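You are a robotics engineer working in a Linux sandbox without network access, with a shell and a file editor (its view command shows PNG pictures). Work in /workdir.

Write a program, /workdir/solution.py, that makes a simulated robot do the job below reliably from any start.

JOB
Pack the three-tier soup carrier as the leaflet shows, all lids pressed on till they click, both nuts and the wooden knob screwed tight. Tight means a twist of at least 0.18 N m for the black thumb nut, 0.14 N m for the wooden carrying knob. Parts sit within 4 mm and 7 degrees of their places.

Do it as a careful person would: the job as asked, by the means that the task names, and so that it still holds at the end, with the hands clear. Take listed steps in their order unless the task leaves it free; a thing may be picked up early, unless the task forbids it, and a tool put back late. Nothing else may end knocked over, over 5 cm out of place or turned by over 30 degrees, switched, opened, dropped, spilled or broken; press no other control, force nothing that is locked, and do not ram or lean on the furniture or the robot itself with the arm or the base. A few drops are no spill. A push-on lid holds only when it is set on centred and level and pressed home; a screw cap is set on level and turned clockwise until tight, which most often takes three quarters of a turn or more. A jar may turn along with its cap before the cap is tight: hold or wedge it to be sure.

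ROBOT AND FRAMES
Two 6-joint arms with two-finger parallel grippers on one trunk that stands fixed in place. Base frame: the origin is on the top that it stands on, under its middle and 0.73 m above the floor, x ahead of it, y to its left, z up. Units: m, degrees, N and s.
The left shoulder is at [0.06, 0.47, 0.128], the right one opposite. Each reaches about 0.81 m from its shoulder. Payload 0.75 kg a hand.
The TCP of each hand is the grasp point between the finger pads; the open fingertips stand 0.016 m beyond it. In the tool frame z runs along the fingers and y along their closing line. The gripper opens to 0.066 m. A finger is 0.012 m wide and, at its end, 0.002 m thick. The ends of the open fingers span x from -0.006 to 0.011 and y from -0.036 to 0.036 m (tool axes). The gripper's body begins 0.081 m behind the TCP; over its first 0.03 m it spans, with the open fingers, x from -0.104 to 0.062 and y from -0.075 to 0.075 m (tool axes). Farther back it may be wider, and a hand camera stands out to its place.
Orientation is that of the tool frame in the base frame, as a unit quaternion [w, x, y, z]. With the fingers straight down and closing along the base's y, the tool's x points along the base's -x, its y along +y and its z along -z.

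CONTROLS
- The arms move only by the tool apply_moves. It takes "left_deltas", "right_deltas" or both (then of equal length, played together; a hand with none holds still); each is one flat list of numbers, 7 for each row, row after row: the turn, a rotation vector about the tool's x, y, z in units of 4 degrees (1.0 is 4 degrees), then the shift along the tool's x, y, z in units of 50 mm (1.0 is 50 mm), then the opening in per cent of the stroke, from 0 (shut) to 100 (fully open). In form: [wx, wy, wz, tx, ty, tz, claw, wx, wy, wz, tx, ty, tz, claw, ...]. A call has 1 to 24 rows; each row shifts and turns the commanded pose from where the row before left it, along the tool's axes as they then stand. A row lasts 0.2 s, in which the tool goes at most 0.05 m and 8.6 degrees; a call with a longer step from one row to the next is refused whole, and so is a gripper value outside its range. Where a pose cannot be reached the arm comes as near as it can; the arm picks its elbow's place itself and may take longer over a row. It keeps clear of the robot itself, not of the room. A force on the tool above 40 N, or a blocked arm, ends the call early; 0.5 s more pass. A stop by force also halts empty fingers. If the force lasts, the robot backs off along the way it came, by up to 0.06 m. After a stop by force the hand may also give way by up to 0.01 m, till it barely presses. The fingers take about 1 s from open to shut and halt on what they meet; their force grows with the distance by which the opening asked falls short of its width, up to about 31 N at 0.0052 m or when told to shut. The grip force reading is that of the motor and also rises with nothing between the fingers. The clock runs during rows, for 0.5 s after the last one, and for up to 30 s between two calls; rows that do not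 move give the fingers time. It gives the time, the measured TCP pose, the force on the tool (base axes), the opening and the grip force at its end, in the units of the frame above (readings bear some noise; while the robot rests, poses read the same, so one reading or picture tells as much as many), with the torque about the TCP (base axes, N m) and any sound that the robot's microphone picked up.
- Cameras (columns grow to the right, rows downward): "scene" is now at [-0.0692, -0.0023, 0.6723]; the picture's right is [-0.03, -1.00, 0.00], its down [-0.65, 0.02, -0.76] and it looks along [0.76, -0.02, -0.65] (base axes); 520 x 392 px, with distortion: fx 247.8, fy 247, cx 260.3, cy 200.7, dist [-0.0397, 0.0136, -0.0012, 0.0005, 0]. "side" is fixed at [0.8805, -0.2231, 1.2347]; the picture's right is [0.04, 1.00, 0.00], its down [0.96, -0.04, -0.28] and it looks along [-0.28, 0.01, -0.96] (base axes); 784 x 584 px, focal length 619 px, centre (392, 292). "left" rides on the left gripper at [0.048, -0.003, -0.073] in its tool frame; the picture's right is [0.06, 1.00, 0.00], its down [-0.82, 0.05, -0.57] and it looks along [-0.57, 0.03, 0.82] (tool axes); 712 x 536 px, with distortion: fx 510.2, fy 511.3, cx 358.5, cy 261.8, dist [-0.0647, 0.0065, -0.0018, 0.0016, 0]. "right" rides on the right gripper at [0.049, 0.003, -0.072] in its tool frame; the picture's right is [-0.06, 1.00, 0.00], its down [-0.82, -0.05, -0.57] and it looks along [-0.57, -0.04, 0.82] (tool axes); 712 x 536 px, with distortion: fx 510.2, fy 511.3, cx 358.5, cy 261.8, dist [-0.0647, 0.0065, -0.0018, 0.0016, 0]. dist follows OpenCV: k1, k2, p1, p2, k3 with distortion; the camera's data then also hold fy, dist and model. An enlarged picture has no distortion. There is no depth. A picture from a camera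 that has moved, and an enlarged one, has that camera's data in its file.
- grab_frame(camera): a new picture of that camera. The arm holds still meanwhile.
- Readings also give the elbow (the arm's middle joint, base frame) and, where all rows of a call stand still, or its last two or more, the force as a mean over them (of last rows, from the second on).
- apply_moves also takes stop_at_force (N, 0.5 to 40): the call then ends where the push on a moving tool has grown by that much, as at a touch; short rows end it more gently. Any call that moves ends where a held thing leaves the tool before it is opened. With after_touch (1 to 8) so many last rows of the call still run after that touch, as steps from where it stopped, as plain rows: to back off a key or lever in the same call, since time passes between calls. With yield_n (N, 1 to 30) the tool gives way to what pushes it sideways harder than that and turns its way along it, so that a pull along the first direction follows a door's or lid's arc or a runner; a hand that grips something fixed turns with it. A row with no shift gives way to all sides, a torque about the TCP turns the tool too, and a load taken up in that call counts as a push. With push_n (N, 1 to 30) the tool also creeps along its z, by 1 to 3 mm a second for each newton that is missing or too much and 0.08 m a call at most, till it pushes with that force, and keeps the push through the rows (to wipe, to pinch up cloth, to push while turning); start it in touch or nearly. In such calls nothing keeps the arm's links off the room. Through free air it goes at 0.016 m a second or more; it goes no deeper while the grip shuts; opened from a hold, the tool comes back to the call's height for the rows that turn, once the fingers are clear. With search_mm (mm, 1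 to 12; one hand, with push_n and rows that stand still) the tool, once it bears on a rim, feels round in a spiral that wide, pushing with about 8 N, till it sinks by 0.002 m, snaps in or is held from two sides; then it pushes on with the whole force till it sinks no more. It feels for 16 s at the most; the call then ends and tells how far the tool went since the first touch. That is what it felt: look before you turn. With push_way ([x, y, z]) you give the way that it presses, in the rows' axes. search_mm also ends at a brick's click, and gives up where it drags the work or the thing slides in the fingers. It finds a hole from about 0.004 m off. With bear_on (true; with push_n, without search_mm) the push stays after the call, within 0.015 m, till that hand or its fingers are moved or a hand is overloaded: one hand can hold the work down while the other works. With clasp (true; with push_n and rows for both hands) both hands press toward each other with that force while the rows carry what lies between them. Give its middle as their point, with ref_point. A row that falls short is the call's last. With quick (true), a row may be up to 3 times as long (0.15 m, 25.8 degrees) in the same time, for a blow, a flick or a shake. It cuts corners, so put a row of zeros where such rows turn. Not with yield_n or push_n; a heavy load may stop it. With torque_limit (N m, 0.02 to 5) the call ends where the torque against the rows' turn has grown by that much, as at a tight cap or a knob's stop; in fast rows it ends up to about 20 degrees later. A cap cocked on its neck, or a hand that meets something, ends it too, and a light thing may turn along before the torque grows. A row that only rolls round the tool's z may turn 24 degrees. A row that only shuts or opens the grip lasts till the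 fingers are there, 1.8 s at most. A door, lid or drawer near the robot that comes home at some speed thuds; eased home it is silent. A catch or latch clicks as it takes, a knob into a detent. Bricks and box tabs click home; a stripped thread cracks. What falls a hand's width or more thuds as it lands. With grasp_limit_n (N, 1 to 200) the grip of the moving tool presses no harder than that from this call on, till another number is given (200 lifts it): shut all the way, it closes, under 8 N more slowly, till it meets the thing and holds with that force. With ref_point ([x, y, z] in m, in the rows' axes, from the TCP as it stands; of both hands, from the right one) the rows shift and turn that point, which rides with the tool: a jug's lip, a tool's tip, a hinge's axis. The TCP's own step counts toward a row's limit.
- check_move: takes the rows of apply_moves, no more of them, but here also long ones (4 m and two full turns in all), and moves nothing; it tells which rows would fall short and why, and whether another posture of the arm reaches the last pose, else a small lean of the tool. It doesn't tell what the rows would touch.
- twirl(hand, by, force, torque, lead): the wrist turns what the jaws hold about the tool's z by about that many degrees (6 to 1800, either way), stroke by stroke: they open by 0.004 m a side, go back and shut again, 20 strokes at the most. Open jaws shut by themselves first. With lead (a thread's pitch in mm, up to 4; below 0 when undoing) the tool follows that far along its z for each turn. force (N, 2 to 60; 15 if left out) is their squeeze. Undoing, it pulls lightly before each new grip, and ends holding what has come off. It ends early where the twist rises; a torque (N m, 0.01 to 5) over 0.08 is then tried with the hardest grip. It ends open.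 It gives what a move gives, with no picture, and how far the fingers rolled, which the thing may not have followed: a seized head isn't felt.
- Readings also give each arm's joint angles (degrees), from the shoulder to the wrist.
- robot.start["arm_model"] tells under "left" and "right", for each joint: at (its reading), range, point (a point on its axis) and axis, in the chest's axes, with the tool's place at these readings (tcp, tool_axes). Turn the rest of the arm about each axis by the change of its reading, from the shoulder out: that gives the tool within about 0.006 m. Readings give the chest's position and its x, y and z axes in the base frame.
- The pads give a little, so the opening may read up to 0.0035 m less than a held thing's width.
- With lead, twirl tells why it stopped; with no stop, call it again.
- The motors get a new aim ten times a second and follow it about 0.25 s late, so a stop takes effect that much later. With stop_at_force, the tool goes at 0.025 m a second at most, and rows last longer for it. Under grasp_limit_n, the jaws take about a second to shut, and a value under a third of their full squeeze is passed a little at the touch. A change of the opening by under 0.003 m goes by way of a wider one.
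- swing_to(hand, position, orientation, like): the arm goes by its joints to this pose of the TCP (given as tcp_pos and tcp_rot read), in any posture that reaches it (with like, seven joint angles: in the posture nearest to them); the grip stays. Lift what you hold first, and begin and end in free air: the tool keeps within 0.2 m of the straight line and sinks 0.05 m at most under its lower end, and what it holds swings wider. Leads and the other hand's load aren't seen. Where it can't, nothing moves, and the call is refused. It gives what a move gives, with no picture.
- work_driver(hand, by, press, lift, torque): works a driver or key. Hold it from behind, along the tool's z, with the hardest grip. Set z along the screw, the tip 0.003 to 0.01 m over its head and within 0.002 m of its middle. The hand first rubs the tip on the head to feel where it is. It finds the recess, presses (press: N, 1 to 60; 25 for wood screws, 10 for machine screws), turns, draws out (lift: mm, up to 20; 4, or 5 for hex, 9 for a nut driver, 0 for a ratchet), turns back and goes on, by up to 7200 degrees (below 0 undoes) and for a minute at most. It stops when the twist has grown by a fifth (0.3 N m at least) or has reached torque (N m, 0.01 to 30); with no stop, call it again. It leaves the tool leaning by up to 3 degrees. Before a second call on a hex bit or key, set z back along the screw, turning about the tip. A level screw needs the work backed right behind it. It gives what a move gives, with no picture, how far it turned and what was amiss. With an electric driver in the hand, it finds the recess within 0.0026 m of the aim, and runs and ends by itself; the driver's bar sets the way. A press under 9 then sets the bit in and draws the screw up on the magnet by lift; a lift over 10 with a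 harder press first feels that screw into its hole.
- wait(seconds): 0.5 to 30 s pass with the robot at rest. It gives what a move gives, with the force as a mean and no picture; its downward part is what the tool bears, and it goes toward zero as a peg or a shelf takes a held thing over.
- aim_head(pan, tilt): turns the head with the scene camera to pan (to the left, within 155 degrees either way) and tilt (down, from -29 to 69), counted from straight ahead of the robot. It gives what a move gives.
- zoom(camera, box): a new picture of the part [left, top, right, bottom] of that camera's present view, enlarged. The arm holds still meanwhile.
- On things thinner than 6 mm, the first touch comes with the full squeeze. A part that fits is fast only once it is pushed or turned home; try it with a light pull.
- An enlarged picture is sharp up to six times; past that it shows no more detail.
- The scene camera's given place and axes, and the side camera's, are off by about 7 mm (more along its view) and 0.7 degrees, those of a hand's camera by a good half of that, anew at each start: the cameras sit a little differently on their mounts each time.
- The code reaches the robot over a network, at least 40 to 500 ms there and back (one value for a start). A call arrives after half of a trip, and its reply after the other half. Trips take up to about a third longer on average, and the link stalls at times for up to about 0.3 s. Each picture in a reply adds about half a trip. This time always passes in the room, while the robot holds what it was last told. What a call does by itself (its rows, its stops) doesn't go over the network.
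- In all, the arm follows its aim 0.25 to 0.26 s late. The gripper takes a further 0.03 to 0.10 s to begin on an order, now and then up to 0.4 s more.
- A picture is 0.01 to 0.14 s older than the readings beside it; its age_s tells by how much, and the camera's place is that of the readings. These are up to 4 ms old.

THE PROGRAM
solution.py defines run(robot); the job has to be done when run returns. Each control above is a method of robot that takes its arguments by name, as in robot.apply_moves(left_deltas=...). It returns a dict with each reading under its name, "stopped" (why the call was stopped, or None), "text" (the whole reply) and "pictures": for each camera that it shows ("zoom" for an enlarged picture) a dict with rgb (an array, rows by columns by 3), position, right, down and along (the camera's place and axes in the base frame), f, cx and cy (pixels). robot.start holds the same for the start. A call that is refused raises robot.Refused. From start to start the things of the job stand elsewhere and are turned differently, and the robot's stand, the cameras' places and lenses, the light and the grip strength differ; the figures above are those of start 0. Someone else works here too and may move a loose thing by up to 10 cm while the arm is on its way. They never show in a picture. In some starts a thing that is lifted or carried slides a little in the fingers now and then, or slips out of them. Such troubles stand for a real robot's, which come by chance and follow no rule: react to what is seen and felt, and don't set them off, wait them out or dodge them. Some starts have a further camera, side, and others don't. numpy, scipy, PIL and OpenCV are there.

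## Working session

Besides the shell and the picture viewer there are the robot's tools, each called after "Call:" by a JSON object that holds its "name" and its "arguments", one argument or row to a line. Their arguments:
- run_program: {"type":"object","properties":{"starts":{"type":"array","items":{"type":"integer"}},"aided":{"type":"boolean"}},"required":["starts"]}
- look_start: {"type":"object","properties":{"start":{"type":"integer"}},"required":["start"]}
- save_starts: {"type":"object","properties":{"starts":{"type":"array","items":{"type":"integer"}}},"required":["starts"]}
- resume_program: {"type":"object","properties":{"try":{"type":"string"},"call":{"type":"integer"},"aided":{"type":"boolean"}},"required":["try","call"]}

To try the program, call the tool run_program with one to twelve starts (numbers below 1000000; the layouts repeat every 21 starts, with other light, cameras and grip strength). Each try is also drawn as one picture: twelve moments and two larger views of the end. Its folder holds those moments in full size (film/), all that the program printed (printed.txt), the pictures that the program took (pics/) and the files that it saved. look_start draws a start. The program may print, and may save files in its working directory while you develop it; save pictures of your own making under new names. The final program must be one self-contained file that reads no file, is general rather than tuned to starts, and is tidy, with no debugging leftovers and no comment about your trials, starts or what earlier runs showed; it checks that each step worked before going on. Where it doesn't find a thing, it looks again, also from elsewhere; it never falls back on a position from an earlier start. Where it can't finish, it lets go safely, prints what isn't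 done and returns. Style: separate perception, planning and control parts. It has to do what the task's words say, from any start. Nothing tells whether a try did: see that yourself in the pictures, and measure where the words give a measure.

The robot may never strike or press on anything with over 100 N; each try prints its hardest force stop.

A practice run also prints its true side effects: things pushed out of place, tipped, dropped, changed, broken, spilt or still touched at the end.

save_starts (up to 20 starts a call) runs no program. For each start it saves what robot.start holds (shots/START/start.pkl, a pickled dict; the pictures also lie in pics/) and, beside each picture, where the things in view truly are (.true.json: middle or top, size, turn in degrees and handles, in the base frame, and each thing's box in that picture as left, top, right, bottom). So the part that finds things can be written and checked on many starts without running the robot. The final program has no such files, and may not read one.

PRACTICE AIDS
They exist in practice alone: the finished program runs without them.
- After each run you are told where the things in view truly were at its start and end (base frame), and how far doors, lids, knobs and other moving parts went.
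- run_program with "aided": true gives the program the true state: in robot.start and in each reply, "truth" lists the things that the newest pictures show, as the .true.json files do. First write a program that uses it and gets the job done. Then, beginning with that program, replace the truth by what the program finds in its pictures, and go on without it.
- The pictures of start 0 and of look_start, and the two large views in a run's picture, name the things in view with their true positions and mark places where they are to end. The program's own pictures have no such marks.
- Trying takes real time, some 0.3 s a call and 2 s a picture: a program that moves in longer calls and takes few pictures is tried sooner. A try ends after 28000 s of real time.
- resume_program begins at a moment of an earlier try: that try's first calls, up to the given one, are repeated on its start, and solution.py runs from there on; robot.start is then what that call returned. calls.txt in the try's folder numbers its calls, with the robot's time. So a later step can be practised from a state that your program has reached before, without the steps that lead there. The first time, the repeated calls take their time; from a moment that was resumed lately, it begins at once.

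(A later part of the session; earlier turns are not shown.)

```bash
cd /workdir && cat src/k_skills.py
```

```text
from j_looking import *

# =============================================================================
# Control: taking, placing, pressing and screwing
# =============================================================================

SQUEEZES = {ROLL: 3, POT: 14, PHIAL: 14}
HOVER, PROBE = 3 * MM, 3.5 * MM
GROPING = ((0, 0), (0, 0), (0, 0), (1, 0), (-1, 0), (0, 0.8), (0, -0.8), (0, 0), (2, 0), (-2, 0))
# A slanted hand creeps forward as it sinks.
CREEP = 0.9 * MM
PRESSING_FORCES = (10, 15, 20, 25, 29, 32)
TIGHTENING_TORQUES = {NUT: 0.27, KNOB: 0.22}
THREAD_TURN = 6.1 * 2 * np.pi
SLANT_DRAG = 0.15


def guide_points(thing):
    """The points of a held thing that have to meet their places, in the tool frame."""
    reach = ROD_X * MM if thing.kind.period and thing.kind is not SPOON else 0
    return apply(thing.relative, [[reach, 0, 0], [-reach, 0, 0]])


def height_over(thing, place):
    return (apply(thing.parent.pose, guide_points(thing))[:, 2] - place.pose[2, 3]).max()


def fits_grip(kind, grip, opening):
    """Tells whether shut fingers stand as they do around such a thing."""
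    least = 0.6 * grip.width if kind is ROLL else max(grip.width - 6 * MM, 0.4 * grip.width)
    return least < opening < grip.width + 4 * MM


class Worker:
    """The skills of the hands. Each one checks its result, and raises Unable where that is not as it should be."""

    def __init__(self, robot):
        self.driver = Driver(robot)
        self.looker = Looker(self.driver)
        self.world, self.filter, self.hands = self.driver.world, self.driver.world.filter, self.driver.hands

    def check(self, hand, thing, spread, all_eyes=False):
        """Looks at a thing that may have moved by spread, and then allows for more; tells whether it was found."""
        verdicts = []
        for stretch in (1, 4):
            if SURE not in verdicts:
                self.filter.loosen(thing, stretch * spread)
                verdicts.append(self.looker.look(thing, hand, all_eyes or stretch > 1))
        return max(verdicts) != MISSING

    def check_held(self, hand, spread, all_eyes=False):
        if not fits_grip(hand.held.kind, hand.grip, hand.arm.opening) or not self.check(hand, hand.held, spread, all_eyes):
            raise Unable(f"the {hand.held.name} is not in the hand as it should be")

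    def check_standing(self, hand, thing, spread, all_eyes=False):
        if not self.check(hand, thing, spread, all_eyes):
            self.looker.strays.add(thing)
        if self.looker.strays:
            raise Unable(f"the {next(iter(self.looker.strays)).name} is not where it was")

    def inspect(self, hand, thing, tool, spread, all_eyes=False):
        """Takes the open hand, turned about as the tool pose, to where it sees a thing well, and checks the thing."""
        self.looker.go_to_any(hand, viewpoints(self.world, hand.arm, thing, tool))
        self.check_standing(hand, thing, spread, all_eyes)

    def reach_for(self, hand, thing, end, opening):
        """Brings the open fingers down around a thing, with a last look on the way."""
        hand.opening, grip = opening, inverse(thing.pose) @ end.tool
        self.driver.travel(hand, shifted(end.tool, end.rise * UP))
        for rise in (min(end.rise, 0.025), 0):
            tool = shifted(end.tool, apply(thing.pose @ grip, PAD) - apply(end.tool, PAD) + rise * UP)
            self.driver.slide(hand, tool)
            self.driver.settle(hand, tool, [PAD], (1.8 if rise and end.cost < 1.2 else 1.1) * MM)
            if rise and thing.kind in SMALL_KINDS:
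                self.check_standing(hand, thing, sigmas(0.3, 0.1, 0.1, 0.1))

    def take(self, move):
        thing, grip, hand = move.thing, move.grip, self.hands[move.arm]
        self.looker.use(hand)
        self.inspect(hand, thing, move.take.tool, sigmas(0.7, 0.1, 0.2, 0.7))
        thing.grips_tried.append(move.way)
        end = plan_end(self.world, hand.arm, thing, likenesses(thing.kind, thing.pose), grip, move.spread)
        if end is NO_END:
            raise Unable(f"there is no room or reach for the hand at the {thing.name}")
        self.reach_for(hand, thing, end, grip.width + move.spread)
        if thing.kind is ROLL:
            self.driver.fix_aim(hand)
        elif thing.kind is SPOON and thing.toppled:
            self.driver.sink(hand, TIP_HEIGHT + 2 * MM)
        self.driver.set_fingers([hand], 0, SQUEEZES.get(thing.kind, 200))
        if not fits_grip(thing.kind, grip, hand.arm.opening):
            self.driver.set_fingers([hand], grip.width + move.spread)
            self.looker.strays.add(thing)
            if len(thing.grips_tried) % 3 == 0 and not thing.parent:
                thing.lose()
            raise Unable(f"the fingers missed the {thing.name}")
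        self.note_grasp(hand, thing, grip)
        hand.origin = end._replace(tool=hand.arm.pose)
        self.driver.lift(hand, end.tool[2, 3] + end.rise)
        self.check_held(hand, sigmas(1, 1, 2.5, 2.5) * (1 if thing.kind in SMALL_KINDS else 1.4), thing.kind not in SMALL_KINDS)
        return hand

    def note_grasp(self, hand, thing, grip):
        """From now on the thing rides with the hand, drawn to the middle between the fingers."""
        self.filter.attach(thing, hand.arm)
        thing.relative = nearest_likeness(thing.kind, thing.relative, inverse(grip.tool))
        thing.relative = shifted(thing.relative, apply(thing.relative @ grip.tool, PAD) * [0, -1, 0])
        thing.guise = squashed(ROLL, hand.arm.opening) if thing.kind is ROLL else {SPOON: SPOON_HANDLE}.get(thing.kind)
        hand.held, hand.grip, thing.seated = thing, grip, False
        hand.arm.load = (thing.kind.mass, apply(thing.relative, thing.kind.shape.middle))

    def note_release(self, hand, base):
        self.filter.attach(hand.held, base)
        hand.held.guise = hand.held = hand.grip = hand.arm.load = None

    def hover(self, hand, gate):
        """The tool pose that has the held thing just over a gate."""
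        thing, arm = hand.held, hand.arm
        q = posture_for(arm, nearest_likeness(thing.kind, gate.pose, thing.pose) @ inverse(thing.relative))
        if Room(self.world, arm, with_other_arm=False).around_links(q) < -3 * MM:
            raise Unable(f"there is no room for the arm as the {thing.name} lies in the hand")
        tool = arm.tool(arm.lowered(q, -HOVER))
        return shifted(tool, -CREEP * tool[:3, 2] * [1, 1, 0])

    def lower(self, hand, place, level):
        """Lowers the held thing to a level above a place, or until it bears on something."""
        for _ in range(2):
            if height_over(hand.held, place) > level + 0.7 * MM:
                self.driver.sink(hand, height_over(hand.held, place) - level)

    def pass_gate(self, hand, gate, aside):
        """Lines the held thing up over an edge, or so many plays aside, and lowers it past; tells whether it went."""
        thing, across = hand.held, unit(hand.arm.pose[:3, 1] * [1, 1, 0])
        tool = shifted(self.hover(hand, gate), gate.play * (aside[0] * np.cross(UP, across) + aside[1] * across))
        self.driver.settle(hand, tool, guide_points(thing), 0.35 * gate.play)
        self.lower(hand, gate, -PROBE)
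        self.check_held(hand, sigmas(0.7, 1, 1.5, 1), thing.kind not in SMALL_KINDS)
        below = height_over(thing, gate) + thing.kind.foot * tilt_of(inverse(gate.pose) @ thing.pose) < -0.3 * PROBE
        if below and norm((thing.pose - gate.pose)[:2, 3]) < gate.play + 4.2 * MM:
            return True
        self.driver.sink(hand, height_over(thing, gate) - HOVER - MM)
        self.filter.loosen(gate.base, sigmas(0.5, 0.05, 0.1, 0.1))
        return False

    def grope(self, hand, gate):
        """Tries a gate here and there. Where it is hard to hit, the other hand looks on from two sides."""
        for attempt, aside in enumerate(GROPING):
            watched = attempt == 2 or hand.held.kind is SPOON
            for share in (1, 0.3)[:1 + watched]:
                if watched:
                    self.looker.watch(hand)
                self.check_held(hand, share * sigmas(0.3, 0.3, 0.4, 0.4), True)
            if self.pass_gate(hand, gate, aside):
                return
        raise Unable(f"the {hand.held.name} does not go in")

    def insert(self, hand, end, seat, drop):
        """Lowers the held thing through the gates of its seat, and lets it go at drop above that."""
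        thing = hand.held
        self.driver.travel(hand, shifted(end.tool, end.rise * UP))
        self.check_held(hand, sigmas(0.7, 0.7, 1.2, 1.2), True)
        if any(seat.base.rides_on(stray) for stray in self.looker.strays):
            raise Unable("the carrier is not where it was")
        for gate in seat.gates:
            if gate.pose[2, 3] > seat.pose[2, 3] + drop + MM:
                self.driver.slide(hand, shifted(self.hover(hand, gate), HOVER * UP))
                self.grope(hand, gate)
        tool = shifted(nearest_likeness(thing.kind, seat.pose, thing.pose), drop * UP) @ inverse(thing.relative)
        if hand.arm.pose[2, 3] > tool[2, 3] + 0.035:
            self.driver.slide(hand, shifted(tool, HOVER * UP), 0.35)
        if seat.proud:
            self.lower(hand, seat, drop - 0.5 * MM)
        else:
            self.driver.settle(hand, tool, guide_points(thing), 0.8 * MM if drop else seat.play, MM, 8 if drop else 2)
        self.let_go(hand, shifted(seat.pose, seat.proud * UP), seat.base if seat.base.seated else None)
        if thing.kind is ROLL:
            self.centre(hand, thing, seat)
        self.leave(hand, thing, end)

    def centre(self, hand, roll, seat):
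        """Shifts a roll that lies under the open fingers to the middle of its compartment, without pressing it down."""
        for tolerance in np.array([2.3, 2.7]) * MM:
            if not self.check(hand, roll, sigmas(1.8, 0.3, 1, 1), True):
                return
            miss = norm((seat.pose - roll.pose)[:2, 3])
            if not tolerance < miss < 0.01 or tilt_of(roll.pose) > 15 * DEG:
                return
            if (tool := plan_regrip(self.world, hand.arm, roll, miss > tolerance + 0.8 * MM)) is None:
                return
            self.driver.settle(hand, tool, [PAD], MM, MM, 3)
            grip = Grip(make_pose(UP * 0.018, (inverse(roll.pose) @ hand.arm.pose)[:3, :3]), 0.037, 0, 0)
            self.driver.fix_aim(hand)
            self.driver.set_fingers([hand], 0, SQUEEZES[ROLL])
            if not fits_grip(ROLL, grip, hand.arm.opening):
                return self.driver.set_fingers([hand], grip.width + SPREAD_TO_LEAVE)
            self.note_grasp(hand, roll, grip)
            tool = shifted(hand.arm.pose, [*(seat.pose - roll.pose)[:2, 3], 1.5 * MM])
            self.driver.settle(hand, tool, guide_points(roll), 0.7 * MM, 2 * MM, 5)
            self.let_go(hand, seat.pose, seat.base)

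    def approach(self, thing):
        """Brings a hand to where it can press or turn a part home; returns it with its grip and end."""
        cost, arm, grip, end = best_fastening(self.world, thing.kind, thing.pose)
        if cost == np.inf:
            raise Unable(f"no hand can fasten the {thing.name}")
        hand = self.hands[arm]
        if hand not in self.looker.busy:
            self.looker.use(hand)
            self.inspect(hand, thing, end.tool, sigmas(0.3, 0.3, 0.3, 0.3))
        hand.opening = grip.width + SPREAD_TO_TWIST if grip.width else 4 * MM
        self.driver.travel(hand, shifted(end.tool, end.rise * UP))
        self.driver.slide(hand, end.tool)
        return hand, grip, end

    def withdraw(self, hand, end, seat):
        """Takes the hand off a part that it has fastened, and looks how that sits."""
        self.driver.lift(hand, end.tool[2, 3] + end.rise)
        self.filter.loosen(self.world.of(FRAME)[0], sigmas(0.5, 0.01, 0.01, 0.3))
        self.inspect(hand, seat.part, end.tool, sigmas(1, 1.5, 1.5, 1), True)

    def press(self, seat):
        """Presses a lid with the fingertips, ever harder until it clicks."""
        lid, clicks = seat.part, self.driver.clicks
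        hand, _, end = self.approach(lid)
        self.driver.settle(hand, end.tool, [TIP], 1.2 * MM)
        self.driver.sink(hand, 5 * MM)
        for force in PRESSING_FORCES:
            if self.driver.clicks == clicks:
                self.driver.push(hand, force)
        if self.driver.clicks > clicks:
            lid.relative = make_pose([*lid.relative[:2, 3], seat.relative[2, 3]])
        self.driver.fix_aim(hand)
        self.withdraw(hand, end, seat)

    def wind(self, hand, tool):
        """Raises the open fingers clear of the yoke, and rolls the wrist to where it is in a tool pose."""
        self.driver.rise(hand, tool[2, 3] + 0.012 - hand.arm.pose[2, 3])
        self.driver.roll(hand, posture_for(hand.arm, tool)[5] - hand.arm.q[5], 20 * DEG)

    def stroke(self, hand, thing, grip, tool, span, squeeze, torque, pace):
        """Grips a screwed part anew, turns it over a span of the wrist's roll or up to a torque, and lets go.

        Returns how far the wrist rolled, and whether it was the torque that stopped it.
        """
        start = tool @ make_pose(axes=rot_z(span[0]))
        self.wind(hand, start)
        self.driver.settle(hand, start, [PAD], MM)
        self.driver.set_fingers([hand], 0, squeeze)
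        gripped, before = fits_grip(thing.kind, grip, hand.arm.opening), hand.arm.q[5]
        if gripped:
            self.driver.sink(hand, MM)
            stopped = self.driver.roll(hand, min(span[1] - span[0], (MOST_ROWS - 1) * pace), pace, torque_limit=torque)
        self.driver.set_fingers([hand], grip.width + SPREAD_TO_TWIST)
        if not gripped:
            raise Unable(f"the fingers missed the {thing.name}")
        if stopped:
            self.driver.fix_aim(hand)
        return hand.arm.q[5] - before, "torque" in (stopped or "")

    def follow_carrier(self, hand, seat):
        """Where a part that is on its stud seems to have moved aside, finds out how the whole carrier has moved."""
        frame, yoke = self.world.of(FRAME, YOKE)
        aside = (seat.part.pose - seat.pose)[:3, 3] * [1, 1, 0]
        if norm(aside) > 4 * MM:
            frame.relative = shifted(frame.relative, aside)
            seat.part.relative = make_pose([*seat.relative[:2, 3], seat.part.relative[2, 3]])
            self.filter.forget(seat.part, sigmas(0.2, 0.7, 0.7, 0.1))
            self.filter.loosen(frame, sigmas(0.6, 0, 0, 0.5) * norm(aside) / MM)
            self.looker.look(yoke, hand, True)

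    def screw(self, seat):
        """Runs a nut or the knob down with a light grip and tightens it with a hard one; tells whether it is tight."""
        thing = seat.part
        hand, grip, end = self.approach(thing)
        offset, room = end.tool[:3, 3] - thing.pose[:3, 3], Room(self.world, hand.arm)
        drag, stops = np.sin(tilt_of(end.tool)) * SLANT_DRAG, []
        most = seat.turned + 1.6 * THREAD_TURN
        while stops[-3:] != [True] * 3 and seat.turned < most:
            tool, nearly_tight = make_pose(thing.pose[:3, 3] + offset, end.tool[:3, :3]), any(stops[-3:])
            span = stroke_range(room, tool, hand.opening, 0.1 if seat.turned < np.pi else 0.15 if nearly_tight else 0.25)
            if nearly_tight or seat.turned > 1.25 * THREAD_TURN:
                effort = (200, TIGHTENING_TORQUES[thing.kind] + 2 * drag, (2 if nearly_tight else 8) * DEG)
            else:
                effort = (14, 0.1 + drag, 13.5 * DEG)
            if nearly_tight:
                span = np.clip(span, -25 * DEG, 25 * DEG)
            rolled, stopped = self.stroke(hand, thing, grip, tool, span, *effort)
            seat.turned += max(rolled, 10 * DEG)
            stops.append(stopped)
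            carrier_spread = sigmas(2, 0.01, 0.01, 2.5) if stopped or nearly_tight else sigmas(0.6, 0.01, 0.01, 0.4)
            self.filter.loosen(self.world.of(FRAME)[0], carrier_spread)
            self.check_standing(hand, thing, sigmas(0.2, 0.7, 0.7, 0.1), stopped)
            if seat.turned > 0.5 * THREAD_TURN:
                self.follow_carrier(hand, seat)
        self.wind(hand, end.tool)
        self.withdraw(hand, end, seat)
        return seat.holds_part() and any(stops)

    def let_go(self, hand, place, base=None):
        """Opens the fingers. The thing is taken to come to rest level with a place."""
        thing = hand.held
        if thing.kind is ROLL or not hand.aim_known:
            self.driver.fix_aim(hand)
        self.driver.set_fingers([hand], hand.grip.width + SPREAD_TO_LEAVE)
        self.note_release(hand, base)
        pose = make_pose([*thing.pose[:2, 3], place[2, 3]], nearest_likeness(thing.kind, place, thing.pose)[:3, :3])
        thing.relative = inverse(base.pose) @ pose if base else pose

    def leave(self, hand, thing, end):
        """Takes the open fingers up from around a thing, and checks how that has come to rest."""
        self.driver.rise(hand, 0.012)
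        self.driver.lift(hand, end.tool[2, 3] + end.rise)
        self.inspect(hand, thing, end.tool, sigmas(1.5, 1, 1.5, 1.5), True)
        self.looker.use(hand)

    def put_down(self, hand, end):
        """Sets the held thing down at a resting place."""
        thing, goal = hand.held, end.tool @ hand.held.relative
        if thing.kind is SPOON and tilt_of(goal) < 45 * DEG:
            return self.insert(hand, end, spoon_seat(self.world.of(HOLDER)[0], (0, 0, 0)), 4 * MM)
        self.driver.travel(hand, shifted(end.tool, end.rise * UP))
        self.check(hand, thing, sigmas(1, 1, 1.5, 1.5))
        self.driver.slide(hand, shifted(goal, -0.5 * MM * UP) @ inverse(thing.relative), 0.35)
        slouch = hand.grip.slouch
        self.let_go(hand, shifted(goal @ make_pose(axes=rot_y(-slouch)), -UP * thing.kind.foot * np.sin(slouch)))
        self.leave(hand, thing, end)

    def carry(self, frame, station):
        """Lifts the frame by its rods with both hands, and sets it down at the station."""
        grips = {self.hands[arm]: grip for arm, grip in plan_carry(self.world, frame, station)[1].items()}
        if not grips:
            raise Unable("the hands cannot take the frame")
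        self.looker.busy = set(grips)
        for hand, grip in grips.items():
            self.inspect(hand, frame, frame.pose @ grip.tool, sigmas(0.7, 0.1, 0.05, 0.7))
        for hand, grip in grips.items():
            self.reach_for(hand, frame, End(0, frame.pose @ grip.tool, ROD_RISE), 0.035)
        try:
            self.driver.set_fingers(grips, 0)
            if not all(fits_grip(FRAME, grip, hand.arm.opening) for hand, grip in grips.items()):
                raise Unable("the fingers missed the frame")
            legs = carrying_legs(grips, frame.pose, station)
            for hand in grips:
                hand.arm.load = (FRAME.mass / 2, PAD)
            self.driver.follow(legs, 0.35)
            frame.relative = station
        finally:
            for hand in grips:
                hand.arm.load = None
            self.driver.relax(grips)
            self.driver.set_fingers(grips, 0.04)
        for hand in grips:
            self.driver.lift(hand, hand.arm.pose[2, 3] + ROD_RISE)
        for hand, grip in grips.items():
            self.inspect(hand, frame, frame.pose @ grip.tool, sigmas(2, 0.1, 0.05, 1.5))

    def look_again(self, thing):
        """Looks from other sides at where a thing was believed to be; tells whether it is there after all."""
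        for hand in sorted(self.hands.values(), key=lambda hand: norm(hand.arm.chain.shoulder - thing.middle)):
            self.looker.use(hand)
            above = make_pose(thing.middle, next(lookouts_on(hand, thing.middle[:2]))[:3, :3])
            if self.looker.go_to_any(hand, viewpoints(self.world, hand.arm, thing, above)):
                return self.check(hand, thing, sigmas(2, 1, 2, 2), True)
        return False

    def put_back(self, hand):
        """Lets go of a thing that has hardly left its place."""
        self.looker.strays.add(hand.held)
        self.driver.fix_aim(hand)
        self.driver.slide(hand, hand.origin.tool, 0.3)
        self.let_go(hand, hand.origin.tool @ hand.held.relative)

    def note_loss(self, hand):
        """What slips out while the hand is still above its place is first looked for there."""
        thing, place = hand.held, hand.origin.tool @ hand.held.relative
        hand.opening = hand.grip.width + SPREAD_TO_LEAVE
        self.note_release(hand, None)
        self.looker.strays.add(thing)
        if norm((thing.pose - place)[:2, 3]) < 0.01:
            thing.relative = place
        else:
            thing.lose()

    def free_hands(self):
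        """Takes the hands up from whatever they are at, and puts down what they hold."""
        for hand in list(self.looker.busy):
            if thing := hand.held:
                self.driver.set_fingers([hand], 0, SQUEEZES.get(thing.kind, 200))
                if not fits_grip(thing.kind, hand.grip, hand.arm.opening):
                    self.note_loss(hand)
                elif norm((hand.arm.pose - hand.origin.tool)[:3, 3]) < 0.022:
                    self.put_back(hand)
            self.driver.lift(hand, hand.arm.pose[2, 3] + clearing_rise(Room(self.world, hand.arm), hand.load))
        for hand in list(self.looker.busy):
            if hand.held:
                self.looker.use(hand)
                end = plan_rest(self.world, hand.arm, hand.held, hand.grip)
                self.put_down(hand, end if end.cost < 5 else hand.origin)

    def let_go_here(self, hand):
        """Lowers a held thing until it is about to meet something, and opens the fingers."""
        self.driver.fix_aim(hand)
        self.driver.slide(hand, shifted(hand.arm.pose, -free_descent(Room(self.world, hand.arm), hand.load) * UP), 0.3)
        self.let_go(hand, hand.held.pose)

    def stand_clear(self):
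        """Leaves the hands empty and away from the work."""
        for attempt in range(4):
            with contextlib.suppress(Unable):
                for hand in self.hands.values():
                    if hand.held and attempt > 1:
                        self.let_go_here(hand)
                self.free_hands()
                for hand in list(self.looker.busy):
                    self.looker.park(hand)
                return

    def recover(self):
        """After a mishap: frees the hands, and finds whatever has strayed."""
        self.free_hands()
        while self.looker.strays:
            thing = next(iter(self.looker.strays))
            if thing.found and not self.look_again(thing):
                thing.lose()
            if not thing.found:
                self.looker.find_again(thing)
```

```bash
cd /workdir && grep -n "TRIAL" runs/040_start69/log.txt runs/040_start73/log.txt; cat lr; grep -E "UNABLE|stopped|FIND|FOUND|leant|thud|REFUSED" runs/040_start{69,73}/log.txt | grep -v torque | cut -c1-230
```

```text
runs/040_start69/log.txt:177:314 563s TRIAL 119 frame
runs/040_start69/log.txt:310:463 756s TRIAL 119 spoon holder
runs/040_start69/log.txt:346:512 839s TRIAL 130 frame
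runs/040_start69/log.txt:469:659 1029s TRIAL 130 spoon holder
runs/040_start69/log.txt:522:717 1124s TRIAL 124 frame
runs/040_start73/log.txt:255:456 690s TRIAL 119 frame
runs/040_start73/log.txt:419:588 877s TRIAL 119 spoon holder
runs/040_start73/log.txt:482:634 952s TRIAL 130 frame
runs/040_start73/log.txt:544:679 1019s TRIAL 130 spoon holder
runs/040_start73/log.txt:606:725 1090s TRIAL 124 frame
#!/bin/bash
# lr run start from to
awk -v a=$3 -v b=$4 '$1>=a && $1<=b' /workdir/runs/$1_start$2/log.txt | grep -v MARK | sed -E "s/ [0-9]+s +/ /; s/; the commanded.*//" | cut -c1-${W:-140}
runs/040_start69/log.txt:193 406s UNABLE the left hand is held up ['insert', 'travel', 'follow', 'expect']
runs/040_start69/log.txt:763 1204s UNABLE there is no room for the arm as the spoon lies in the hand ['grope', 'f', 'pass_gate', 'hover']
runs/040_start69/log.txt:862 1371s UNABLE there is no room for the arm as the spoon lies in the hand ['grope', 'f', 'pass_gate', 'hover']
runs/040_start73/log.txt:75 186s UNABLE the steel lid is not where it was ['put_down', 'leave', 'inspect', 'check_standing']
runs/040_start73/log.txt:78 191s FIND steel lid [565.4 325.2 0.0]
runs/040_start73/log.txt:81 194s FOUND steel lid [618.4 247.3 9.0] tilt 0
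runs/040_start73/log.txt:274 484s UNABLE the left hand is held up ['insert', 'slide', 'follow', 'expect']
runs/040_start73/log.txt:483 733s UNABLE there is no room for the arm as the spoon lies in the hand ['grope', 'f', 'pass_gate', 'hover']
runs/040_start73/log.txt:485 737s TEXT apply_moves ['the left forearm leant on something, up to 35 N', 'hardest press of base, trunk or arm so far: 39 N', 'stopped in row 7 (left hand): the arm was blocked (upper arm on something 
runs/040_start73/log.txt:485 737s UNABLE stopped in row 7 (left hand): the arm was blocked (upper arm on something outside); the commanded pose is now the measured one ['free_hands', 'lift', 'follow', 'play_through']
runs/040_start73/log.txt:486 738s TEXT apply_moves ['the left forearm leant on something, up to 20 N', 'hardest press of base, trunk or arm so far: 39 N']
runs/040_start73/log.txt:487 739s TEXT swing_to ['the left forearm leant on something, up to 19 N', 'hardest press of base, trunk or arm so far: 39 N']
runs/040_start73/log.txt:488 741s TEXT apply_moves ['the left forearm leant on something, up to 16 N', 'hardest press of base, trunk or arm so far: 39 N']
```

```bash
cd /workdir && cat src/g_paths.py src/i_control.py
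```

```text
from f_world import *

# =============================================================================
# Planning: clearance and paths
# =============================================================================

FAR = 0.02
TRAVEL_MARGIN = 0.018
WALL_BEYOND_BOARDS, NEAREST_WALL = 0.66, 0.62
CHANCE = np.random.default_rng(0)
FINGER_CORNERS = np.vstack([solid.corners for solid in FINGERS[1].solids])
PALM_CORNERS = np.vstack([solid.corners for solid in PALM.solids])
HAND_SKINS = {shape: shape.surface(8 * MM, 15 * MM) for shape in (*FINGERS.values(), PALM)}
LINK_SKIN = unit(grid([-1] * 3, [1] * 3, 0.5)) * LINK_RADIUS
ARM_BASE_SKIN = Lathe([(0, -128), (105, -128), (105, -108), (70, -108), (70, -40), (50, 25), (0, 25)]).surface(0.015, 0.015)


class Unable(Exception):
    """A step cannot be done as it was meant to be."""


class Room:
    """What one arm has to keep clear of: the things as they stand now, and any further points."""

    def __init__(self, world, arm, but=None, with_other_arm=True, further=()):
        self.arm = arm
        points = [apply(thing.pose, thing.kind.skin) for thing in world.known()
                  if thing is not but and thing.kind is not BOARD and not thing.rides_on(arm)]
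        points += [*further, *(other.chain.shoulder + ARM_BASE_SKIN for other in world.arms.values())]
        for other in (other for other in world.arms.values() if with_other_arm and other is not arm):
            points += [apply(pose, HAND_SKINS[shape]) for shape, pose in hand_solids(other.pose, other.opening)]
            points += [bone + LINK_SKIN for bone in other.bones(other.q)]
        self.points = np.vstack(points)
        self.columns = np.array(self.points.T, np.float32, order="C")
        self.tree = cKDTree(self.points, balanced_tree=False)
        self.boards = [inverse(board.pose) for board in world.of(BOARD) if board.found]
        self.wall = NEAREST_WALL
        if len(self.boards) == BOARD.count:
            self.wall = max(self.wall, np.mean([board.pose[1, 3] for board in world.of(BOARD)]) + WALL_BEYOND_BOARDS)

    def above_ground(self, points):
        """The distance of each point from the table, the boards and the wall on the left."""
        gaps = np.minimum(points[:, 2], self.wall - points[:, 1])
        for board in self.boards if gaps.min() < FAR + BOARD_TOP else ():
            gaps = np.minimum(gaps, BOARD.shape.solids[0].distance(apply(board, points)))
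        return gaps

    def around_hand(self, tool, opening):
        """The clearances of the fingers from things, of the fingers from the ground, and of the palm."""
        back = inverse(tool).astype(np.float32)
        x, y, z = back[:3, :3] @ self.columns + back[:3, 3:]
        near = np.flatnonzero((np.abs(x + 0.025) < 0.107) & (np.abs(y) < 0.095) & (np.abs(z + 0.08) < 0.116))
        x, y, z = x[near], np.abs(y[near]), z[near]
        corners = FINGER_CORNERS + [0, opening / 2, 0]
        ground = self.above_ground(apply(tool, np.vstack([corners, corners * [1, -1, 1], PALM_CORNERS])))
        return (FINGERS[1].distance(np.array([x, y - opening / 2, z]).T, FAR), ground[:2 * len(corners)].min(),
                min(PALM.distance(np.array([x, y, z]).T, FAR), ground[2 * len(corners):].min()))

    def around_links(self, q):
        bones = (self.arm.bones(q) - np.outer(BONE_SAGS, UP) * 2 / 3)[16:]
        gaps = self.tree.query(bones, distance_upper_bound=1.5 * FAR + LINK_RADIUS)[0] - BONE_SAGS[16:] / 3
        return min(gaps.min(), self.wall - bones[:, 1].max() - 0.02) - LINK_RADIUS

    def clearance(self, q, opening, load):
        """The clearance of the whole arm; load is None, or the kind of a held thing with its pose in the tool frame."""
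        tool = self.arm.tool(q)
        least = min(*self.around_hand(tool, opening), self.around_links(q))
        if load:
            points = apply(tool @ load[1], load[0].surface[::2])
            least = min(least, self.tree.query(points, distance_upper_bound=FAR)[0].min(), self.above_ground(points).min())
        return least


def wrist_of(tool):
    return tool[:3, 3] - WRIST_TO_TCP * tool[:3, 2]


def posture_for(arm, tool):
    if (q := arm.nearest_joints(tool)) is None:
        raise Unable("the place is out of reach")
    return q


def follow(arm, tools):
    """The joint path through a row of tool poses, or None if the arm cannot follow them."""
    path = []
    for tool in tools:
        q = arm.nearest_joints(tool)
        if q is None or path and np.abs(q - path[-1]).max() > 30 * DEG:
            return None
        path.append(q)


def line(arm, end):
    """The joint path that takes the tool straight to a pose, or None."""
    change = difference(end, arm.pose)
    count = int(norm(change[:3]) / 0.01 + norm(change[3:]) / (5 * DEG)) + 2
    path = follow(arm, (changed(arm.pose, change * share) for share in np.linspace(0, 1, count)[1:]))
    return None if path is None else np.vstack([arm.q, path])


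def clearing_rise(room, load):
    """How far the hand has to go straight up to be clear of everything."""
    for rise in np.arange(0, 0.2, 0.01):
        q = room.arm.nearest_joints(shifted(room.arm.pose, rise * UP))
        if q is not None and room.clearance(q, room.arm.opening, load) > TRAVEL_MARGIN / 2:
            break
    return rise


def free_descent(room, load):
    """How far the hand can go straight down before it or its load comes to touch something."""
    for depth in np.arange(2 * MM, 0.45, 2 * MM):
        q = room.arm.nearest_joints(shifted(room.arm.pose, -depth * UP))
        if q is None or room.clearance(q, room.arm.opening, load) < 2 * MM:
            break
    return depth - 2 * MM


def leg(arm, start, end, level):
    """The joint path between two postures; with level, a held thing is not tipped on the way."""
    first, last = arm.tool(start), arm.tool(end)
    shares = np.linspace(0, 1, int(norm(last[:3, 3] - first[:3, 3]) / 0.02 + np.abs(end - start).max() / (10 * DEG)) + 2)
    path = start + np.outer(shares, end - start)
    if level is None:
        return path
    tools = []
    for q, share in zip(path, shares):
        tool = arm.tool(q)
        up = unit((1 - share) * first[:3, :3] @ level + share * last[:3, :3] @ level)
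        axes = shortest_turn(tool[:3, :3] @ level, up) @ tool[:3, :3]
        wrist = np.r_[wrist_of(tool)[:2], (1 - share) * wrist_of(first)[2] + share * wrist_of(last)[2]]
        tools.append(make_pose(wrist + WRIST_TO_TCP * axes[:, 2], axes))
    return follow(arm, tools)


def detours(arm, q, scattered):
    """Postures with the tool raised and drawn in from where q has it, and so many more scattered around there."""
    tool = arm.tool(q)
    inward = unit((arm.chain.shoulder - tool[:3, 3]) * [1, 1, 0])
    tools = [shifted(tool, inward * back + UP * rise) for back in (0, 0.05, 0.14) for rise in (0, 0.03, 0.065, 0.12, 0.2, 0.28)]
    tools += [changed(tool, change) for change in CHANCE.normal(size=(scattered, 6)) * sigmas(50, 50, 0, 35) + [0, 0, 0.04, 0, 0, 0]]
    postures = (arm.nearest_joints(tool, (5 if arm.load else 25) * DEG) for tool in tools[1:] if tool[2, 3] < 0.42)
    return [posture for posture in postures if posture is not None]


def route(room, start, end, opening, load):
    """A short way between two postures, as a list of joint paths, with the widest margin that there is room for."""
    for share, scattered in ((1, 0), (0.6, 0), (0.6, 25), (0.3, 40)):
        nodes = np.array([start, end, *detours(room.arm, start, scattered), *detours(room.arm, end, scattered)])
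        if paths := route_through(room, nodes, opening, load, share * TRAVEL_MARGIN):
            return paths
    raise Unable("there is no clear way")


def route_through(room, nodes, opening, load, margin):
    """The shortest clear way from the first node to the second, or None. Near those two, the margin may be less."""
    arm = room.arm
    places = np.array([arm.tool(q)[:3, 3] for q in nodes])
    lengths = norm(places[:, None] - places) + 0.05 * norm(nodes[:, None] - nodes) + 0.04
    lengths *= 1 + 3 * bool(load) * (places[:, None, 2] + places[:, 2])
    tight = np.array([room.clearance(q, opening, load) for q in nodes[:2]]) - 2 * MM

    def clear(q):
        away = norm(arm.tool(q)[:3, 3] - places[:2]) + 0.05 * norm(q - nodes[:2])
        return room.clearance(q, opening, load) > min(margin, *(tight + margin * away / 0.15))

    for node in (node for node, q in enumerate(nodes) if not clear(q)):
        lengths[node] = lengths[:, node] = 0
    legs = {}
    while True:
        before = dijkstra(lengths, indices=0, return_predecessors=True)[1]
        if before[1] < 0:
            return None
        steps = [(before[1], 1)]
        while steps[0][0] != 0:
            steps.insert(0, (before[steps[0][0]], steps[0][0]))
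        for step in (step for step in steps if step not in legs):
            path = leg(arm, *nodes[list(step)], load[1][:3, 2] if load else None)
            if path is None or not all(clear(q) for q in (*path[2:-1:3], *path[1:-1:3], *path[3:-1:3])):
                lengths[step] = 0
                break
            legs[step] = path
        else:
            return [legs[step] for step in steps]
from h_grips import *

# =============================================================================
# Control: the calls to the robot, and the soft joints
# =============================================================================

JOINT_SIGNS = {"left": np.array([-1, 1, 1, -1, 1, -1]), "right": np.ones(6)}
GIVE = np.array([0.2, 0.134, 0.102, 0.7, 0.9, 1.5]) * DEG
FRICTION = np.array([0.13, 0.18, 0.1, 0.15, 0.17, 0.19]) * DEG
LOADED_FRICTION = np.array([0, 0.074, 0.066, 0, 0, 0]) * DEG
JOINT_LEVERS = np.array([0.55, 0.55, 0.35, 0.2, 0.2, 0.08])
ROW_SHIFT, ROW_TURN, MOST_ROWS = 0.033, 6 * DEG, 24


def read_joints(reading, side, chain):
    """The joint angles that best agree with the rounded readings of joints, tool and elbow."""
    q = np.delete(reading[f"{side}_joint angles"], 2) * DEG * JOINT_SIGNS[side]
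    read = make_pose(reading[f"{side}_tcp_pos"], Rotation.from_quat(np.roll(reading[f"{side}_tcp_rot"], -1)).as_matrix())
    tool, points, axes = chain.links(q)
    elbow = np.c_[np.cross(axes[:2], points[2] - points[0]).T, np.zeros((3, 4))]
    weights = np.repeat([10, 0.7, 10], 3)
    slopes = np.vstack([chain.jacobian(q), elbow]) * weights[:, None]
    misses = np.r_[difference(read, tool), reading[f"{side}_elbow"] - points[2]] * weights
    return q + np.linalg.solve(slopes.T @ slopes + np.eye(6), slopes.T @ misses)


class Hand:
    """One arm with its gripper: what it was last told, what it holds, and the end at which it took that."""

    def __init__(self, side, arm):
        self.side, self.arm, self.held, self.grip, self.origin = side, arm, None, None, None
        self.aim, self.aim_known, self.opening = arm.q, False, FULL_OPENING

    @property
    def load(self):
        return self.held and (self.held.kind, self.held.relative)

    def lead(self, q, ways=0, push=(0, 0, 0)):
        """The aim that brings the joints, moving these ways, to q, with the tool pushing with that force."""
        torques = self.arm.chain.weight_torques(q, self.arm.load) - push @ self.arm.chain.jacobian(q)[:3]
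        return q + ways * (FRICTION + LOADED_FRICTION * np.abs(torques)) - GIVE * torques

    def leads(self, postures):
        """The aims that take the joints through the postures and leave them at ease in the last."""
        steps = np.diff([self.arm.q, *postures], axis=0)
        ways = np.sign(steps) * (np.abs(steps) * JOINT_LEVERS > 0.03 * np.max(np.abs(steps) * JOINT_LEVERS, 1)[:, None])
        aims = [self.lead(q, way) for q, way in zip(postures, ways)]
        return [*aims, aims[-1], self.lead(postures[-1])]

    def rows(self, aims):
        tools = [self.arm.chain.tool(aim) for aim in (self.aim, *aims)]
        steps = [inverse(before) @ after for before, after in zip(tools, tools[1:])]
        claw = min(100 * self.opening / FULL_OPENING, 100)
        return np.ravel([[*rotation_vector(step[:3, :3]) / (4 * DEG), *step[:3, 3] / 0.05, claw] for step in steps]).round(7).tolist()

    def efforts(self, path):
        """How many rows each step of a joint path takes at full speed."""
        tools = [self.arm.chain.tool(q) for q in path]
        changes = np.array([difference(*pair) for pair in zip(tools[1:], tools)])
        turns = np.maximum(norm(changes[:, 3:]), np.abs(np.diff(path, axis=0)).max(1) / 1.5)
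        return np.maximum(norm(changes[:, :3]) / ROW_SHIFT, turns / ROW_TURN) + 1e-6


def paced(paths, speed):
    """Yields pieces of the hands' joint paths, row by row, that each start and end gently and fit in one call."""
    marks = np.r_[0, np.cumsum(np.max([hand.efforts(path) for hand, path in paths.items()], 0))] / speed
    pieces = int(np.ceil(marks[-1] / 18))
    for count in itertools.count(2):
        steps = np.minimum(np.minimum(np.arange(count), np.arange(count)[::-1]) * 0.28 + 0.16, 1)
        if steps.sum() >= marks[-1] / pieces:
            break
    for piece in range(pieces):
        at = (piece + np.cumsum(steps) / steps.sum()) * marks[-1] / pieces
        yield {hand: list(np.transpose([np.interp(at, marks, joint) for joint in path.T])) for hand, path in paths.items()}


class Driver:
    """Makes the calls to the robot, and keeps the world's arms up to date with its readings."""

    def __init__(self, robot):
        self.robot, self.reading, self.clicks = robot, robot.start, 0
        arms, cameras = {}, {"scene": Camera("scene", None)}
        for side in SIDES:
            chain = Chain(np.add(self.reading["chest position"], self.reading["arm_model"][side]["point"][1]))
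            arms[side] = ArmModel(chain, read_joints(self.reading, side, chain))
            mount = inverse(arms[side].pose) @ read_camera_pose(robot.grab_frame(camera=side)["pictures"][side])
            cameras[side] = Camera(side, mount, arms[side])
        self.world = World(arms, cameras)
        self.hands = {arm: Hand(side, arm) for side, arm in arms.items()}

    def call(self, name, **arguments):
        try:
            reply = getattr(self.robot, name)(**arguments)
        except self.robot.Refused as refusal:
            for hand in self.hands.values():
                hand.aim_known = False
            raise Unable(f"the robot refused: {refusal}") from None
        self.clicks += any("heard" in line and ("snap" in line or "click" in line) for line in reply["text"].splitlines())
        if "clock" in reply:
            self.reading = reply
            for side, arm in self.world.arms.items():
                self.world.filter.move(arm, read_joints(reply, side, arm.chain), reply[f"{side}_opening"])
        return reply

    def play(self, aims, **options):
        """Sends each hand's aims as rows; returns why the call was stopped, or None."""
        stopped = self.call("apply_moves", **{f"{hand.side}_deltas": hand.rows(aims[hand]) for hand in aims}, **options)["stopped"]
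        for hand in aims:
            hand.aim, hand.aim_known = (hand.arm.q, False) if stopped else (aims[hand][-1], hand.aim_known)
        return stopped

    def play_through(self, aims, **options):
        if stopped := self.play(aims, **options):
            raise Unable(stopped)

    def swing(self, hand, aim):
        """Gives the joints a new aim nearby. They keep to it more closely than to that of rows."""
        tool = hand.arm.chain.tool(aim)
        reply = self.call("swing_to", hand=hand.side, position=tool[:3, 3].tolist(),
                          orientation=np.roll(Rotation.from_matrix(tool[:3, :3]).as_quat(), 1).tolist(),
                          like=list(self.reading[f"{hand.side}_joint angles"]))
        hand.aim, hand.aim_known = (hand.arm.q, False) if reply["stopped"] else (aim, True)

    def fix_aim(self, hand):
        """Tells the arm to stay where it is, which makes its commanded pose known."""
        self.swing(hand, hand.lead(hand.arm.q))

    def follow(self, legs, speed=1.0):
        """Moves through legs, each of which holds a joint path for the same hands."""
        batches = []
        for piece in (piece for paths in legs for piece in paced(paths, speed)):
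            if batches and all(len(batches[-1][hand]) + len(piece[hand]) + 2 <= MOST_ROWS for hand in piece):
                batches[-1] = {hand: batches[-1][hand] + piece[hand] for hand in piece}
            else:
                batches.append(piece)
        for batch in batches:
            self.play_through({hand: hand.leads(postures) for hand, postures in batch.items()})
            for hand, postures in batch.items():
                self.expect(hand, postures[-1], 0.012)

    def expect(self, hand, q, leeway):
        """Stops pressing on, and raises Unable, if the tool is not within leeway of where a posture has it."""
        if norm((hand.arm.tool(q) - hand.arm.pose)[:3, 3]) > leeway:
            self.fix_aim(hand)
            raise Unable(f"the {hand.side} hand is held up")

    def slide(self, hand, tool, speed=0.5):
        """Takes the tool straight to a pose."""
        path = line(hand.arm, tool)
        if path is None:
            raise Unable("the way is out of reach")
        self.follow([{hand: path}], speed)

    def lift(self, hand, height):
        """Takes the tool straight up to a height, or as near to it as the arm reaches."""
        if not hand.aim_known:
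            self.fix_aim(hand)
        for rise in np.arange(height - hand.arm.pose[2, 3], 2 * MM, -4 * MM):
            if (path := line(hand.arm, shifted(hand.arm.pose, rise * UP))) is not None:
                return self.follow([{hand: path}], 0.4)

    def travel(self, hand, tool):
        """Takes the tool to a pose, clear of everything."""
        if not hand.aim_known:
            self.fix_aim(hand)
        q = posture_for(hand.arm, tool)
        if np.abs(q - hand.arm.q).max() < DEG:
            return
        paths = route(Room(self.world, hand.arm), hand.arm.q, q, max(hand.opening, hand.arm.opening), hand.load)
        self.follow([{hand: path} for path in paths], 0.6 if hand.held and hand.held.kind.mass > 0.1 else 1.0)

    def settle(self, hand, tool, points, across, upward=1.4 * MM, attempts=14):
        """Nudges the joints until some points, given in the tool frame, are about where that pose has them."""
        arm, goal = hand.arm, posture_for(hand.arm, tool)
        extra = np.zeros((3, 6))
        for attempt in range(attempts):
            misses = (apply(arm.pose, points) - apply(tool, points)) / [across, across, upward]
            if max(norm(misses[:, :2]).max(), np.abs(misses[:, 2]).max()) < 1 + 0.06 * attempt:
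                break
            ways = (np.sign(goal - arm.q) * (np.abs(goal - arm.q) * JOINT_LEVERS > 0.3 * MM)).astype(int)
            self.swing(hand, hand.lead(goal, 0.95 * ways) + extra[ways, range(6)])
            extra[ways, range(6)] += np.clip(0.25 * (goal - arm.q), -0.1 * DEG, 0.1 * DEG) * np.abs(ways)
            if attempt:
                self.expect(hand, goal, 0.007)

    def sink(self, hand, depth):
        """Lowers or raises the tool by the shoulder alone, which leaves the other joints stuck where they are."""
        self.swing(hand, hand.lead(hand.arm.lowered(hand.arm.q, depth), np.sign(depth) * SHOULDER))

    def rise(self, hand, height):
        """Takes the tool a little way straight up, keeping closely to its line."""
        if (q := hand.arm.nearest_joints(shifted(hand.arm.pose, height * UP))) is not None:
            self.swing(hand, hand.leads([q])[0])

    def relax(self, hands):
        self.play_through({hand: [hand.lead(hand.arm.q)] * 2 for hand in hands})

    def push(self, hand, force):
        """Presses straight down with that force."""
        self.swing(hand, hand.lead(hand.arm.q, SHOULDER, -UP * force))

    def roll(self, hand, angle, pace, **options):
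        """Turns the wrist about the tool's z, by pace a row at the most; returns why it was stopped, or None."""
        count = int(abs(angle) / pace) + 1
        return self.play({hand: [hand.aim + WRIST_ROLL * angle * (row + 1) / count for row in range(count)]}, **options)

    def set_fingers(self, hands, opening, squeeze=200):
        for hand in hands:
            hand.opening = opening
        self.play_through({hand: [hand.aim] * 2 for hand in hands}, grasp_limit_n=squeeze)
```

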